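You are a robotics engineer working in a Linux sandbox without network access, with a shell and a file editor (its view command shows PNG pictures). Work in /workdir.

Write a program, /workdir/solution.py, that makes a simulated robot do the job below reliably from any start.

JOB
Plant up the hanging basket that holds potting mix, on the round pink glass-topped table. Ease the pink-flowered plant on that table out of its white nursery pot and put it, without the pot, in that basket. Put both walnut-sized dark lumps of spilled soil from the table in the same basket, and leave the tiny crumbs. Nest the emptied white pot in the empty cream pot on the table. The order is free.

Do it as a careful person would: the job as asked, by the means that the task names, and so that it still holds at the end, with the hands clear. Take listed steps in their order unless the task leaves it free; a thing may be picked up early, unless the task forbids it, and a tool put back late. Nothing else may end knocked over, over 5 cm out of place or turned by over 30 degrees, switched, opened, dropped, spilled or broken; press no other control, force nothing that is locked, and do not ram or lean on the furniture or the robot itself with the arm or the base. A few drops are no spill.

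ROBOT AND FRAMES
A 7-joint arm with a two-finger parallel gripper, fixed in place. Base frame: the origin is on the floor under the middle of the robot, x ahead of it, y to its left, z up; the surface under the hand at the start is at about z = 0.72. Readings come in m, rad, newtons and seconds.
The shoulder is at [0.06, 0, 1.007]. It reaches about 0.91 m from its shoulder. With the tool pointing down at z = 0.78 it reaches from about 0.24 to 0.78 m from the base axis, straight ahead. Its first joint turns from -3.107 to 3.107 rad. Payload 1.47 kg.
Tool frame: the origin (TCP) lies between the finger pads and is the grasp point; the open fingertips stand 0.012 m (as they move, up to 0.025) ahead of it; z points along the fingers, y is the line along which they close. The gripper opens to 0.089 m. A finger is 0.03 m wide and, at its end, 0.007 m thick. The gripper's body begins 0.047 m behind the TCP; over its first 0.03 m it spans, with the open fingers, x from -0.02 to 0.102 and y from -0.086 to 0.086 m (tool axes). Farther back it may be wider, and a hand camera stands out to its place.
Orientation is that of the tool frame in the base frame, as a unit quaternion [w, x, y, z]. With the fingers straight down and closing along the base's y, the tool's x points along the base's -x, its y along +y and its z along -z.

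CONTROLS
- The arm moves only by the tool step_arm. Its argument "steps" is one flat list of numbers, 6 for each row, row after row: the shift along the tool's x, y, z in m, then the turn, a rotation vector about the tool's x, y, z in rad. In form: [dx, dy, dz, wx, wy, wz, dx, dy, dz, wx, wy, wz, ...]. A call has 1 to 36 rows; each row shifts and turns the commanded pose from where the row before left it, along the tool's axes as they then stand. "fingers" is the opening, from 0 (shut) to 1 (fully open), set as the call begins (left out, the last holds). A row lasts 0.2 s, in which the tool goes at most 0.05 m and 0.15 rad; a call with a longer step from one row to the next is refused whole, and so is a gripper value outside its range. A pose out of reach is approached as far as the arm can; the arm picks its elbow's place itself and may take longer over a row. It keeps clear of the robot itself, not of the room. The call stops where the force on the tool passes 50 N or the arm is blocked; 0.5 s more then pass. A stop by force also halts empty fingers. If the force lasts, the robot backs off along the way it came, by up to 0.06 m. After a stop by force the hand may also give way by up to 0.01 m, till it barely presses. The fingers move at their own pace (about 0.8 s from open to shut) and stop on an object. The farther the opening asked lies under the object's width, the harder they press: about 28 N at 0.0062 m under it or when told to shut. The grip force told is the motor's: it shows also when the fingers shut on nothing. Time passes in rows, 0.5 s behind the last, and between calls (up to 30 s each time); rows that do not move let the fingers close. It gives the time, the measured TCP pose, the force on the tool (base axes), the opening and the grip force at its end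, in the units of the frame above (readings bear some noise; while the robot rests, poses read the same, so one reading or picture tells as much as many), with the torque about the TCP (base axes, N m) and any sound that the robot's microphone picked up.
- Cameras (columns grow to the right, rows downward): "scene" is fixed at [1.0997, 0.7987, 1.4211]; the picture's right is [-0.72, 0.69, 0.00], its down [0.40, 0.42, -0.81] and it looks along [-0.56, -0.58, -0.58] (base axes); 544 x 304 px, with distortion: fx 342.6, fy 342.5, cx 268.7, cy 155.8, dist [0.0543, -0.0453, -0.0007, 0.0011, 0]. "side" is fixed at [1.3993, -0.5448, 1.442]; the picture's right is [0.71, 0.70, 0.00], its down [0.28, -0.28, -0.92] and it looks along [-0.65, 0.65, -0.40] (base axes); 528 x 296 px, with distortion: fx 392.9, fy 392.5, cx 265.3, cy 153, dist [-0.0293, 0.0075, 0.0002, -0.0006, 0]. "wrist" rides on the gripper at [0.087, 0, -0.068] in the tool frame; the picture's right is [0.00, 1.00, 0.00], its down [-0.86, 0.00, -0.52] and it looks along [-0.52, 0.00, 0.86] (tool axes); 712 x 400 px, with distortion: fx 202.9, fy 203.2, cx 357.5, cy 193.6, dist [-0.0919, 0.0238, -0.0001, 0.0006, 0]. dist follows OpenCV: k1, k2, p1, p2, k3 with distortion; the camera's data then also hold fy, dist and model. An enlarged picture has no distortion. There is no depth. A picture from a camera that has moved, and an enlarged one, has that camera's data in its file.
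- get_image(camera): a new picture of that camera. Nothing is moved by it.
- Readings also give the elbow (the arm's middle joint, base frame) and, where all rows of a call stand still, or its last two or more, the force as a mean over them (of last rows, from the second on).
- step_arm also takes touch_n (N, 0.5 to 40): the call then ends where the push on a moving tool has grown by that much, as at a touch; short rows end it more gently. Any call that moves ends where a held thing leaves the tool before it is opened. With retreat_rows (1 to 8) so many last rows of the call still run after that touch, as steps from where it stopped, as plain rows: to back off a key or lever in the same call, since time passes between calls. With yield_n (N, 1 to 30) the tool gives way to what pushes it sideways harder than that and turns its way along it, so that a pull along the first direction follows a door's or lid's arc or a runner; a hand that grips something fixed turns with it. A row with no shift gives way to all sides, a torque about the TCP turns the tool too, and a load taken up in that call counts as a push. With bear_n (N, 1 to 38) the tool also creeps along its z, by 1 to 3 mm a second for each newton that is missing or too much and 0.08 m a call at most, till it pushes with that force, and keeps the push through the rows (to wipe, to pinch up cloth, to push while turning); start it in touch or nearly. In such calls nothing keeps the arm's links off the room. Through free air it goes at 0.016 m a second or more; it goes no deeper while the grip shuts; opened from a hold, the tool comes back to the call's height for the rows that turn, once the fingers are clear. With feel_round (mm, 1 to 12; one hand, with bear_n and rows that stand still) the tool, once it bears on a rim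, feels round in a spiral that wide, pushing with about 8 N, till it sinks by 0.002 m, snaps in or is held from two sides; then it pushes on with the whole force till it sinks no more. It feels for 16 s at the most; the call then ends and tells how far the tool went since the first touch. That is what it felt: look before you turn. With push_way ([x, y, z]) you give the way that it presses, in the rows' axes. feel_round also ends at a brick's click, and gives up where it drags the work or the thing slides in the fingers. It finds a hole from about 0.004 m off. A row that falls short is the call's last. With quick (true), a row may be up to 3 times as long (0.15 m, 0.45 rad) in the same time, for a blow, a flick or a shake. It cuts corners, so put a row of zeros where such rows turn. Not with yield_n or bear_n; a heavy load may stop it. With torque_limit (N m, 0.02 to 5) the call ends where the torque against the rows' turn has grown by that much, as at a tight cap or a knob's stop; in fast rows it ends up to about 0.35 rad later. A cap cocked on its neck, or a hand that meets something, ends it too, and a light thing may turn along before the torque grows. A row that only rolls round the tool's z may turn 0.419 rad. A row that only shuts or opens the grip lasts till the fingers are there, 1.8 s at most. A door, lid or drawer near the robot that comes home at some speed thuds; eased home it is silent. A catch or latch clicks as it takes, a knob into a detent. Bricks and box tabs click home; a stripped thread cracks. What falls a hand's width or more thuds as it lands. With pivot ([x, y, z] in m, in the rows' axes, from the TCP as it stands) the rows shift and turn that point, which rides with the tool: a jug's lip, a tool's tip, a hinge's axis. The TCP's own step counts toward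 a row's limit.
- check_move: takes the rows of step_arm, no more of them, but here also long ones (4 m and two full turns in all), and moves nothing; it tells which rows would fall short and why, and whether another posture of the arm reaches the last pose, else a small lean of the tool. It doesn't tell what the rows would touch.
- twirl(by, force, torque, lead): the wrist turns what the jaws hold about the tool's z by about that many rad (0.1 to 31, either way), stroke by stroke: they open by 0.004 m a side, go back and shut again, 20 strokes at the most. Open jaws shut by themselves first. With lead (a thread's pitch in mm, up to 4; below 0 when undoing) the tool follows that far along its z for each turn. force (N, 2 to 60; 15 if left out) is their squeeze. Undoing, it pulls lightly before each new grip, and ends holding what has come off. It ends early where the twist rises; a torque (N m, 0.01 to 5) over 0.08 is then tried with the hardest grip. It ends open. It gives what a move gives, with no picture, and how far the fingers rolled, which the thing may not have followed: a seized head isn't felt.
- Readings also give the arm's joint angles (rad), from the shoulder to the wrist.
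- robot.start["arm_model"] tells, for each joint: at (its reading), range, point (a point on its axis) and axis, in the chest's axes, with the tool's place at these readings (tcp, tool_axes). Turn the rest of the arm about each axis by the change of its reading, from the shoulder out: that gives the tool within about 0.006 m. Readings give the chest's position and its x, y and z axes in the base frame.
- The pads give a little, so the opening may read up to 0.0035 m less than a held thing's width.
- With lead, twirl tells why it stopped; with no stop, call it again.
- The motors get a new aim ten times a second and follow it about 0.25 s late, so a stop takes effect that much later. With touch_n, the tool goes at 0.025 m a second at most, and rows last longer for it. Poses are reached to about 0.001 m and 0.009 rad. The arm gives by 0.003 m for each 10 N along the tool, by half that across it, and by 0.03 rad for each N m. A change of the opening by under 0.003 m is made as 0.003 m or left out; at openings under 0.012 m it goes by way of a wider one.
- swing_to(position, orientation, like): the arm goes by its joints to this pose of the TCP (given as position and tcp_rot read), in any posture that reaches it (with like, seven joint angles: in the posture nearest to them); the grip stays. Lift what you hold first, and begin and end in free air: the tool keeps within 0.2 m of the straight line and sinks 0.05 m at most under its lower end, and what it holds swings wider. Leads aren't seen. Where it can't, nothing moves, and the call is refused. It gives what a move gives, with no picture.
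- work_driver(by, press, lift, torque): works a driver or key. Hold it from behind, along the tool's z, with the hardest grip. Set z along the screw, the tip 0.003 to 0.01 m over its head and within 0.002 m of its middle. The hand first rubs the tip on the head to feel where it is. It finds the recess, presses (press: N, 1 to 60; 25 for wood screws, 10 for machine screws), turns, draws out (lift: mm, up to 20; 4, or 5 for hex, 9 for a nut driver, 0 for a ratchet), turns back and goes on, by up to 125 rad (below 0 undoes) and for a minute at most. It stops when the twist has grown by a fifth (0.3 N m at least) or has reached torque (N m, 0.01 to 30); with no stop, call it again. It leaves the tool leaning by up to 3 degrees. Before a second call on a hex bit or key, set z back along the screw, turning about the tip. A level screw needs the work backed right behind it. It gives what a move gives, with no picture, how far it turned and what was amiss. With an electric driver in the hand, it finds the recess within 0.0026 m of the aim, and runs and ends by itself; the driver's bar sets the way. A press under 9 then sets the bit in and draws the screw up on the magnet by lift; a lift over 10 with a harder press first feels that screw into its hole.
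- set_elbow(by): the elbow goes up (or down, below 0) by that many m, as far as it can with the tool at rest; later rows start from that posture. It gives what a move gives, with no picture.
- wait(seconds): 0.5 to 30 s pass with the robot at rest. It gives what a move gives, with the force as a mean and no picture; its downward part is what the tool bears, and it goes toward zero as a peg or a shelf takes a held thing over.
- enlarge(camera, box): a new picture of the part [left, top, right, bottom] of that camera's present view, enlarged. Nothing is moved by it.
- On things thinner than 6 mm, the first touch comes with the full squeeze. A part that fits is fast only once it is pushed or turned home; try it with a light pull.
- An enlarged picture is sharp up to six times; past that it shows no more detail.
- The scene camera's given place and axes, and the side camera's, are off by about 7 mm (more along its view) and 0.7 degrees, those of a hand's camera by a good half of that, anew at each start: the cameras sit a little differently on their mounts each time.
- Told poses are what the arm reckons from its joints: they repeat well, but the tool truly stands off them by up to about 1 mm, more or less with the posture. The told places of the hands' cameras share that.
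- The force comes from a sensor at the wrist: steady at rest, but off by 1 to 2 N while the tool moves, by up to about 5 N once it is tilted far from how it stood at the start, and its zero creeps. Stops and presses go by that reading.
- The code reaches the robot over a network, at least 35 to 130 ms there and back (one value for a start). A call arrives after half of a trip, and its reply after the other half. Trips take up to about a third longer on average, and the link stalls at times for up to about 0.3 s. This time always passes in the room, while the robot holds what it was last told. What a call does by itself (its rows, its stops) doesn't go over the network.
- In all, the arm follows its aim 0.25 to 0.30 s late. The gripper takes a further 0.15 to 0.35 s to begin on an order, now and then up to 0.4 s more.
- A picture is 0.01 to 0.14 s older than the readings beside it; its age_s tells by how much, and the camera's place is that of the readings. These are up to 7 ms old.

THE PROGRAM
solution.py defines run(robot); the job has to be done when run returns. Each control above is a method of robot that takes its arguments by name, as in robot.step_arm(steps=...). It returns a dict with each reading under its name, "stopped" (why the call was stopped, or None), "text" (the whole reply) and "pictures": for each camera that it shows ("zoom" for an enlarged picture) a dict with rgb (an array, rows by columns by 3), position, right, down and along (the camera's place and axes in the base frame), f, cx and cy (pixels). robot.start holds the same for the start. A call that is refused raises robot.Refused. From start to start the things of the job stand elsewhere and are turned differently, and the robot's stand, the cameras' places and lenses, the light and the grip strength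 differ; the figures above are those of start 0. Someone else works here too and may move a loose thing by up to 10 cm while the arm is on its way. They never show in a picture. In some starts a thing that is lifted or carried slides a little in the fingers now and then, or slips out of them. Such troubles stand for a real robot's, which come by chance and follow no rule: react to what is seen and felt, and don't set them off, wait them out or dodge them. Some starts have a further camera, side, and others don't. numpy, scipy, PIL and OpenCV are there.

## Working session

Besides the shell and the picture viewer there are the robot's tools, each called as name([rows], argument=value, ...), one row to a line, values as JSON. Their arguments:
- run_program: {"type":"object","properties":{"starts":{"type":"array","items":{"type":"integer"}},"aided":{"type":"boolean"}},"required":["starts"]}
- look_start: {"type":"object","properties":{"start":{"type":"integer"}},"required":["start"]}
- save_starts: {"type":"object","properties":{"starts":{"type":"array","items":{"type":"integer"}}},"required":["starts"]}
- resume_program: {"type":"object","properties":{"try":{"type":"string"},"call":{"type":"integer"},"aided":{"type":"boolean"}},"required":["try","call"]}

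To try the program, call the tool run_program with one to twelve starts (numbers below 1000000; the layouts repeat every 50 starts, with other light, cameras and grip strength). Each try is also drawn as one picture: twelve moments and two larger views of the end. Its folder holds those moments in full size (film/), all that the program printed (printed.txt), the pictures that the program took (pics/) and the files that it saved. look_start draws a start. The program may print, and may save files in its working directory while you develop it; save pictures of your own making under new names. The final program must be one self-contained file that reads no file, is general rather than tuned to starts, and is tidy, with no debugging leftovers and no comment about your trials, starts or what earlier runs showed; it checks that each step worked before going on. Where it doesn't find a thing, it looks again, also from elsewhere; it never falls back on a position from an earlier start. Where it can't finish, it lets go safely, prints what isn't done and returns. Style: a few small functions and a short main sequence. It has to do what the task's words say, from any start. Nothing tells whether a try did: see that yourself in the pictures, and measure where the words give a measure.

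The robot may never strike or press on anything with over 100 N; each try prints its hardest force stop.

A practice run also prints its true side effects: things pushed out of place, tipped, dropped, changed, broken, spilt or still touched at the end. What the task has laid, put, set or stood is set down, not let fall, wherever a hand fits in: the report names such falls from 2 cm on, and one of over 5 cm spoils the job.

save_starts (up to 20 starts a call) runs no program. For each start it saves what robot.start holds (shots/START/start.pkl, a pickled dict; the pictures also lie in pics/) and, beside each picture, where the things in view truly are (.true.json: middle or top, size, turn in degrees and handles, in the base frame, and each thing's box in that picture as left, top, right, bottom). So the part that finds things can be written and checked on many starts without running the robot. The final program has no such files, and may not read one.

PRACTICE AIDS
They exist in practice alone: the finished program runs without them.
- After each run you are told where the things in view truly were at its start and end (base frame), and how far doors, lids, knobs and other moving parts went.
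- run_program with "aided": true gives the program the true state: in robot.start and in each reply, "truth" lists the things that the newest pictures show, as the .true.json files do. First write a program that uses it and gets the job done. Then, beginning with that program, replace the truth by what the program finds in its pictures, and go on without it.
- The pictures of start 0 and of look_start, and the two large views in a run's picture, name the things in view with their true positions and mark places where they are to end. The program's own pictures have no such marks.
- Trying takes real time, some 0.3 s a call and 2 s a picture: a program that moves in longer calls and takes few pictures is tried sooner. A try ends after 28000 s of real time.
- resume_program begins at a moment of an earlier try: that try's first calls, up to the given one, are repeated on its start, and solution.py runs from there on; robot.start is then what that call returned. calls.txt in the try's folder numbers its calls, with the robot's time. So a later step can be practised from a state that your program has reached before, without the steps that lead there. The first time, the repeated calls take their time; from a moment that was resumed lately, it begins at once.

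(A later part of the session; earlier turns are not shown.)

View /workdir/v/p.png

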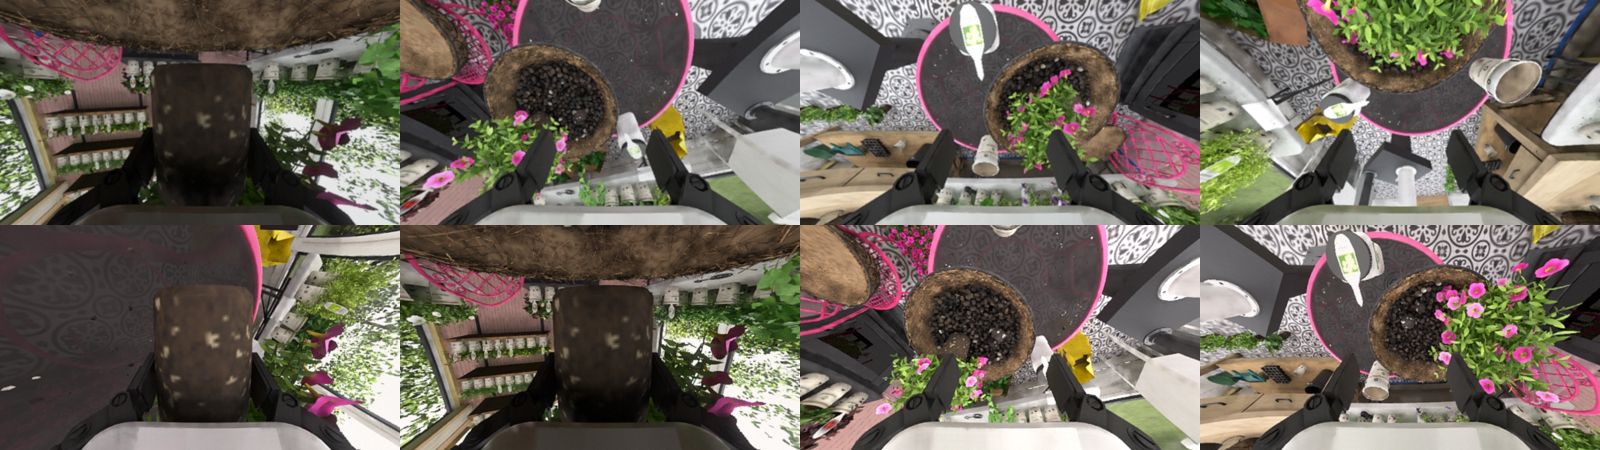

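```bash
cd /workdir && wc -l src/*.py && cat fin.sh
```

```text
   322 src/a_core.py
    47 src/b_truth.py
   243 src/b_view.py
   690 src/c_task.py
   125 src/d_debug.py
     7 src/e_params.py
     2 src/p0.py
    11 src/p1.py
    32 src/p10.py
     3 src/p11.py
     9 src/p12.py
    19 src/p13.py
    30 src/p14.py
     9 src/p15.py
    26 src/p16.py
    19 src/p17.py
     4 src/p18.py
    30 src/p19.py
    24 src/p2.py
    11 src/p20.py
    28 src/p21.py
    25 src/p3.py
    18 src/p4.py
    26 src/p5.py
    43 src/p6.py
    10 src/p7.py
    13 src/p8.py
    18 src/p9.py
    12 src/v.py
  1856 total
#!/bin/bash
cd /workdir; cat src/a_core.py src/b_view.py src/c_task.py > solution.py; awk 'length>120{print "long", FNR}' solution.py; python3 unused.py solution.py; python3 -c "import solution"
```

```bash
cd /workdir && cat src/a_core.py
```

```text
"""Plant up the hanging basket.

The foliage gives the fingers no hold, so the plant is unpotted as a gardener would: the pot is
tipped over the table and drawn off the root ball, which is then lifted by its sides.
"""
from contextlib import suppress
from itertools import product

import cv2
import numpy as np
from scipy.spatial.transform import Rotation, Slerp

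UP = np.array([0.0, 0.0, 1.0])
TABLE = 0.72
OPEN = 0.089
POT_FOOT, POT_RIM, POT_HEIGHT = 0.0375, 0.0535, 0.122
BALL_FOOT, BALL_TOP, BALL_HEIGHT = 0.033, 0.0455, 0.105
BASKET_RIM, BASKET_HEIGHT = 0.187, 0.155
GLASS, TABLE_RIM = 0.29, 0.306
LYING, POT_LYING, NESTED = 69, 82.5, 0.036
TRAVEL = 1.07
# How far beyond the basket's middle the plant is set, to leave the hand room behind it.
REACH = 0.108

# Places on the table are given by their distance from its middle and their angle from the basket.
# Where the emptied pot is stood; the ways between plant and cream pot; the places before the basket's rim.
STAND = (0.247, 214.8)
LOW_WAYS = ([], [(0.21, 215)], [(0.16, 222)], [(0.11, 230)], [(0.21, 215), (0.11, 230)], [(0.16, 222), (0.11, 230)])
GATES = ((0.05, 240), (0.12, 260))
# The pot's mouth while it is drawn off the root ball: along the table, over it, and the pot's tilt.
POUR = ((0.116, 0.04, 80), (0.11, 0.05, 95), (0.095, 0.052, 106), (0.07, 0.05, 106), (0.04, 0.042, 106),
        (0.03, 0.024, 103), (0.018, 0.009, 100), (-0.025, 0.007, 99), (-0.04, 0.03, 97))
# The hand on its way out of the basket: back, up, and the dip of the fingers.
EXIT = ((0.03, 0.008, 24), (0.06, 0.018, 27), (0.09, 0.035, 30), (0.115, 0.075, 37), (0.14, 0.13, 45), (0.16, 0.25, 50))
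# How far the hand is round the pot from the top while tipping it.
POUR_SIDE = 35
# The hand on the root ball (forward and up in the ball's axes, and the dip): as it is taken, and as it usually hangs.
BALL_HOLD, SAGGED_HOLD = (-0.004, 0.072, 16), (-0.005, 0.071, 13)
# The hand on its way along the lying root ball.
SLIDE_ON = ((-0.11, 0.012, 13), (-0.045, 0.015, 13), (-0.02, 0.025, 13), (-0.011, 0.048, 14), BALL_HOLD)
# A lump's narrow and long width as it is seen, loose soil and all, and that of its firm core.
NARROW_CORE = ((0.028, 0.0405, 0.045), (0.024, 0.0364, 0.0377))
LONG_CORE = ((0.035, 0.042, 0.0465, 0.0485), (0.0305, 0.0375, 0.038, 0.045))


class Setback(Exception):
    """A step did not work; it can be tried again after a new look."""


class Slip(Setback):
    """The held thing has left the fingers."""


# ---------------------------------------------------------------- geometry (angles in degrees)

def unit(v):
    return v / np.linalg.norm(v)


def heading(azimuth):
    return np.array([np.cos(np.radians(azimuth)), np.sin(np.radians(azimuth)), 0.0])


def azimuth_of(v):
    return np.degrees(np.arctan2(v[1], v[0]))


def wrapped(angle):
    return (angle + 180) % 360 - 180


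def turn(axis, angle):
    return Rotation.from_rotvec(np.radians(angle) * np.asarray(axis, float)).as_matrix()


def at_height(p, z):
    return np.array([p[0], p[1], z])


def apart(a, b):
    return np.hypot(a[0] - b[0], a[1] - b[1])


def above(place):
    """The nearest point to a place that the arm reaches with ease at the height of travel."""
    radius = np.hypot(place[0], place[1])
    return at_height(np.asarray(place) * np.clip(radius, 0.34, 0.66) / radius, TRAVEL)


def tool(azimuth, pitch=0.0, roll=0.0):
    """Fingers down, then raised by pitch towards the azimuth; the camera is behind or below."""
    return turn(UP, azimuth) @ turn([0, 1, 0], 180 - pitch) @ turn(UP, roll)


def leaning(azimuth, tilt):
    """A thing's axes (forward, left, own up) when it is tipped towards the azimuth."""
    return turn(UP, azimuth) @ turn([0, 1, 0], tilt)


def rotation_vector(matrix):
    return Rotation.from_matrix(matrix).as_rotvec()


# ---------------------------------------------------------------- arm

class Kinematics:
    def __init__(self, start):
        model = start["arm_model"]
        self.zero = np.array(model["at"])
        self.limits = np.array(model["range"])
        self.points = np.array(model["point"]) + start["chest position"]
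        self.axes = np.array([unit(np.array(a)) for a in model["axis"]])
        self.tcp = np.array(model["tcp"]) + start["chest position"]
        self.frame = Rotation.from_quat(np.roll(start["tcp_rot"], -1)).as_matrix()

    def forward(self, joints):
        R, t, points, axes = np.eye(3), np.zeros(3), [], []
        turns = Rotation.from_rotvec(self.axes * (joints - self.zero)[:, None]).as_matrix()
        for step, point, axis in zip(turns, self.points, self.axes):
            points.append(R @ point + t)
            axes.append(R @ axis)
            t, R = t + R @ (point - step @ point), R @ step
        return R @ self.tcp + t, R @ self.frame, np.array(points), np.array(axes)

    def solve(self, joints, p, R, rounds):
        joints, ease = np.array(joints, float), np.array([1, 1, 0.3, 1, 1, 1, 1])
        for _ in range(rounds):
            now, frame, points, axes = self.forward(joints)
            error = np.r_[p - now, 0.3 * rotation_vector(R @ frame.T)]
            J = np.vstack([np.cross(axes, now - points).T, 0.3 * axes.T]) * ease
            step = ease * (J.T @ np.linalg.solve(J @ J.T + 1e-4 * np.eye(6), error))
            joints += step * min(1, 0.4 / max(np.abs(step).max(), 1e-9))
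        return joints, np.linalg.norm(error)

    def posture(self, p, R):
        """The joint angles of the elbow-up arm at the pose, and how far it stays off the pose."""
        joints = np.array([np.arctan2(p[1], p[0]), 0.4, 0, 1.7, 0, 1.05, 0])
        joints[6] = swing_and_twist(self.forward(joints)[1], R)[1]
        joints, error = self.solve(joints, p, R, 16)
        joints[6] = np.radians(wrapped(np.degrees(joints[6])))
        return joints, error

    def at_ease(self, p, R):
        """Whether the arm holds the pose with its elbow well bent."""
        joints, error = self.posture(p, R)
        return error < 0.002 and joints[3] > 0.75

    def reaches(self, p, R, obstacles):
        """Whether the arm holds the pose away from its stops, with its forearm clear of the obstacles."""
        joints, error = self.posture(p, R)
        room = np.minimum(joints - self.limits[:, 0], self.limits[:, 1] - joints)
        _, _, points, axes = self.forward(joints)
        forearm = points[4] - np.outer([0, 0.07, 0.14], axes[4])
        return (error < 0.002 and room.min() > 0.25 and joints[3] > 0.75 and joints[5] > 0.2
                and least_gap(forearm, 0.055, obstacles) > 0)

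    def passes(self, poses, obstacles):
        """Whether the arm gets from the first pose through the others, with no roll across the wrist's stop."""
        return (all(self.reaches(*pose, obstacles) for pose in poses[:0:-1])
                and np.abs(np.diff([self.posture(*pose)[0][6] for pose in poses])).max() < np.pi)


def swing_and_twist(R0, R1):
    """The turn from R0 to R1 as a swing of the tool's z and a twist about it (rad)."""
    normal = np.cross(R0[:, 2], R1[:, 2])
    size = np.linalg.norm(normal)
    swing = normal / max(size, 1e-9) * np.arctan2(size, R0[:, 2] @ R1[:, 2])
    return swing, rotation_vector((Rotation.from_rotvec(swing).as_matrix() @ R0).T @ R1)[2]


class Arm:
    def __init__(self, robot):
        self.robot = robot
        self.kinematics = Kinematics(robot.start)
        self.aim = OPEN
        self.read(robot.start)

    def read(self, reply):
        self.p = np.array(reply["position"])
        self.R = Rotation.from_quat(np.roll(reply["tcp_rot"], -1)).as_matrix()
        self.joints = np.array(reply["joint angles"])
        self.force = np.array(reply["ft_force"])
        self.width, self.squeeze = reply["grip_width"], reply["finger_force"]

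    def way(self, poses, step, sweep):
        """Poses a short step apart, from here on; the wrist rolls the way that avoids its stop."""
        way, joints = [(self.p, self.R)], self.joints
        for p1, R1 in poses:
            p0, R0 = way[-1]
            swing, twist = swing_and_twist(R0, R1)

            def pose(s):
                swung = Rotation.from_rotvec(s * swing).as_matrix() @ R0
                return p0 + s * (p1 - p0), swung @ turn(UP, np.degrees(s * twist))

            for s in np.linspace(0, 1, 7)[1:]:
                joints, _ = self.kinematics.solve(joints, *pose(s), 2)
            if abs(joints[6]) > np.pi + 0.1 and abs(twist) > 0.3:
                other_way = 2 * np.pi * np.sign(joints[6])
                twist, joints[6] = twist - other_way, joints[6] - other_way
            angle = np.hypot(np.linalg.norm(swing), twist)
            count = int(np.ceil(max(np.linalg.norm(p1 - p0) / step, angle / sweep) - 1e-6))
            way += [pose(s) for s in np.linspace(0, 1, count + 1)[1:]]
        return way

    def off(self, pose):
        p, R = pose
        return np.linalg.norm(self.p - p) + 0.15 * np.linalg.norm(rotation_vector(self.R.T @ R))

    def follow(self, poses, step=0.04, sweep=0.13, **options):
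        """Move through the poses. Returns whether a touch that was asked for ended the move."""
        way = self.way(poses, step, sweep)
        while len(way) > 1:
            rows = [np.r_[Ra.T @ (pb - pa), rotation_vector(Ra.T @ Rb)]
                    for (pa, Ra), (pb, Rb) in zip(way[:36], way[1:37])]
            reply = self.robot.step_arm(steps=np.ravel(rows).tolist(), **options)
            self.read(reply)
            stop, done = reply["stopped"] or "", len(rows)
            if "touch_n" in options and "changed by" in stop:
                return True
            if "left the tool" in stop:
                self.rest()
                if not self.holds():
                    self.grip(self.aim + 0.015)
                    raise Slip("it slipped out of the fingers")
                nearest = min(range(done + 1), key=lambda k: self.off(way[k]))
                way = self.way(way[min(nearest + 1, len(way) - 1):], 1.1 * step, 1.1 * sweep)
            elif stop:
                raise Setback(stop)
            else:
                way = way[done:]
        if self.off(poses[-1]) > 0.02:
            raise Setback("the arm fell short")
        return False

    def go(self, p, R=None, **options):
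        return self.follow([(np.array(p), self.R if R is None else R)], **options)

    def lower(self, z, force):
        """Go straight down till something is felt, to the height z at most."""
        return self.go(at_height(self.p, z), step=0.004, touch_n=force)

    def grip(self, width):
        before, self.aim = self.width, width
        self.read(self.robot.step_arm(steps=[0.0] * 6, fingers=float(np.clip(width / OPEN, 0, 1))))
        if abs(self.width - before) < 0.0015 < abs(self.width - width):
            self.rest()

    def holds(self):
        return self.squeeze > 1.2 and self.width > 0.002

    def rest(self, seconds=0.5):
        self.read(self.robot.wait(seconds=seconds))

    def load(self):
        self.rest()
        return -self.force[2]

    def aloft(self, p, R):
        """The frame for the height of travel over a pose: its own, or with the fingers straight down."""
        if self.kinematics.at_ease(above(p), R):
            return R
        return Rotation.from_rotvec(swing_and_twist(R, tool(0))[0]).as_matrix() @ R

    def travel(self, p, R, opening):
        """With the hand empty: rise above everything on the table, swing over, and come down."""
        if self.p[2] < TRAVEL - 0.02:
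            self.go(above(self.p), self.aloft(self.p, self.R))
        over = self.aloft(p, R)
        try:
            self.read(self.robot.swing_to(position=above(p).tolist(),
                                          orientation=np.roll(Rotation.from_matrix(over).as_quat(), 1).tolist(),
                                          like=self.kinematics.posture(above(p), over)[0].tolist()))
        except self.robot.Refused:
            self.go(above(p), over)
        self.go(p, R, fingers=opening / OPEN)


# ---------------------------------------------------------------- room for the hand

def hand_balls(width):
    """Balls (x, y, z, radius in the tool frame) that cover the hand and its camera."""
    y = width / 2
    pairs = [(0, y, 0.003, 0.016), (0, y + 0.015, -0.03, 0.02), (0, 0.03 + 0.8 * y, -0.06, 0.021)]
    return np.array(pairs + [(x, -y, z, r) for x, y, z, r in pairs] + [
        (0, 0, -0.065, 0.03), (0, 0, -0.11, 0.055), (0, 0, -0.16, 0.055), (0, 0, -0.21, 0.055),
        (0.05, 0, -0.085, 0.018), (0.087, 0, -0.075, 0.022)])


def least_gap(points, radii, obstacles):
    """The least gap between balls and obstacles, which are rings: (middle, radii, heights over the table)."""
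    gap = np.inf
    for middle, inner, outer, low, high in obstacles:
        r, z = np.linalg.norm(points[..., :2] - middle[:2], axis=-1), points[..., 2] - TABLE
        out = np.array([np.maximum(inner - r if inner else -1, r - outer), np.maximum(low - z, z - high)])
        distance = np.linalg.norm(np.maximum(out, 0), axis=0) + np.minimum(out.max(axis=0), 0)
        gap = min(gap, (distance - radii).min())
    return gap


def clearance(poses, width, obstacles):
    """The least gap between the hand and the obstacles on the way through the poses."""
    knots, times = np.arange(len(poses)), np.linspace(0, len(poses) - 1, 10 * len(poses) - 9)
    places = np.array([np.interp(times, knots, along) for along in zip(*(p for p, _ in poses))]).T
    frames = Slerp(knots, Rotation.from_matrix([R for _, R in poses]))(times).as_matrix()
    balls = hand_balls(width)
    return least_gap(places[:, None] + balls[:, :3] @ frames.transpose(0, 2, 1), balls[:, 3], obstacles)


def best_way(arm, ways, width, obstacles, enough, in_hand=False):
    """Of (cost, poses) pairs, the reachable poses that best weigh cost against room (in mm)."""
    gaps = [clearance(poses, width, obstacles) for _, poses in ways]
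    ranks = [cost - 1000 * (min(gap, enough) + 3 * min(gap, 0)) for (cost, _), gap in zip(ways, gaps)]
    for k in np.argsort(ranks):
        if (in_hand or gaps[k] > -0.008) and arm.kinematics.passes(ways[k][1], obstacles):
            return ways[k][1]
    raise Setback("there is no room for the hand")


def drawn_back(p, R, distance, straight):
    """The pose at a distance along a way out that runs straight back for a stretch and then up."""
    return p - min(distance, straight) * R[:, 2] + max(distance - straight, 0) * UP, R
```

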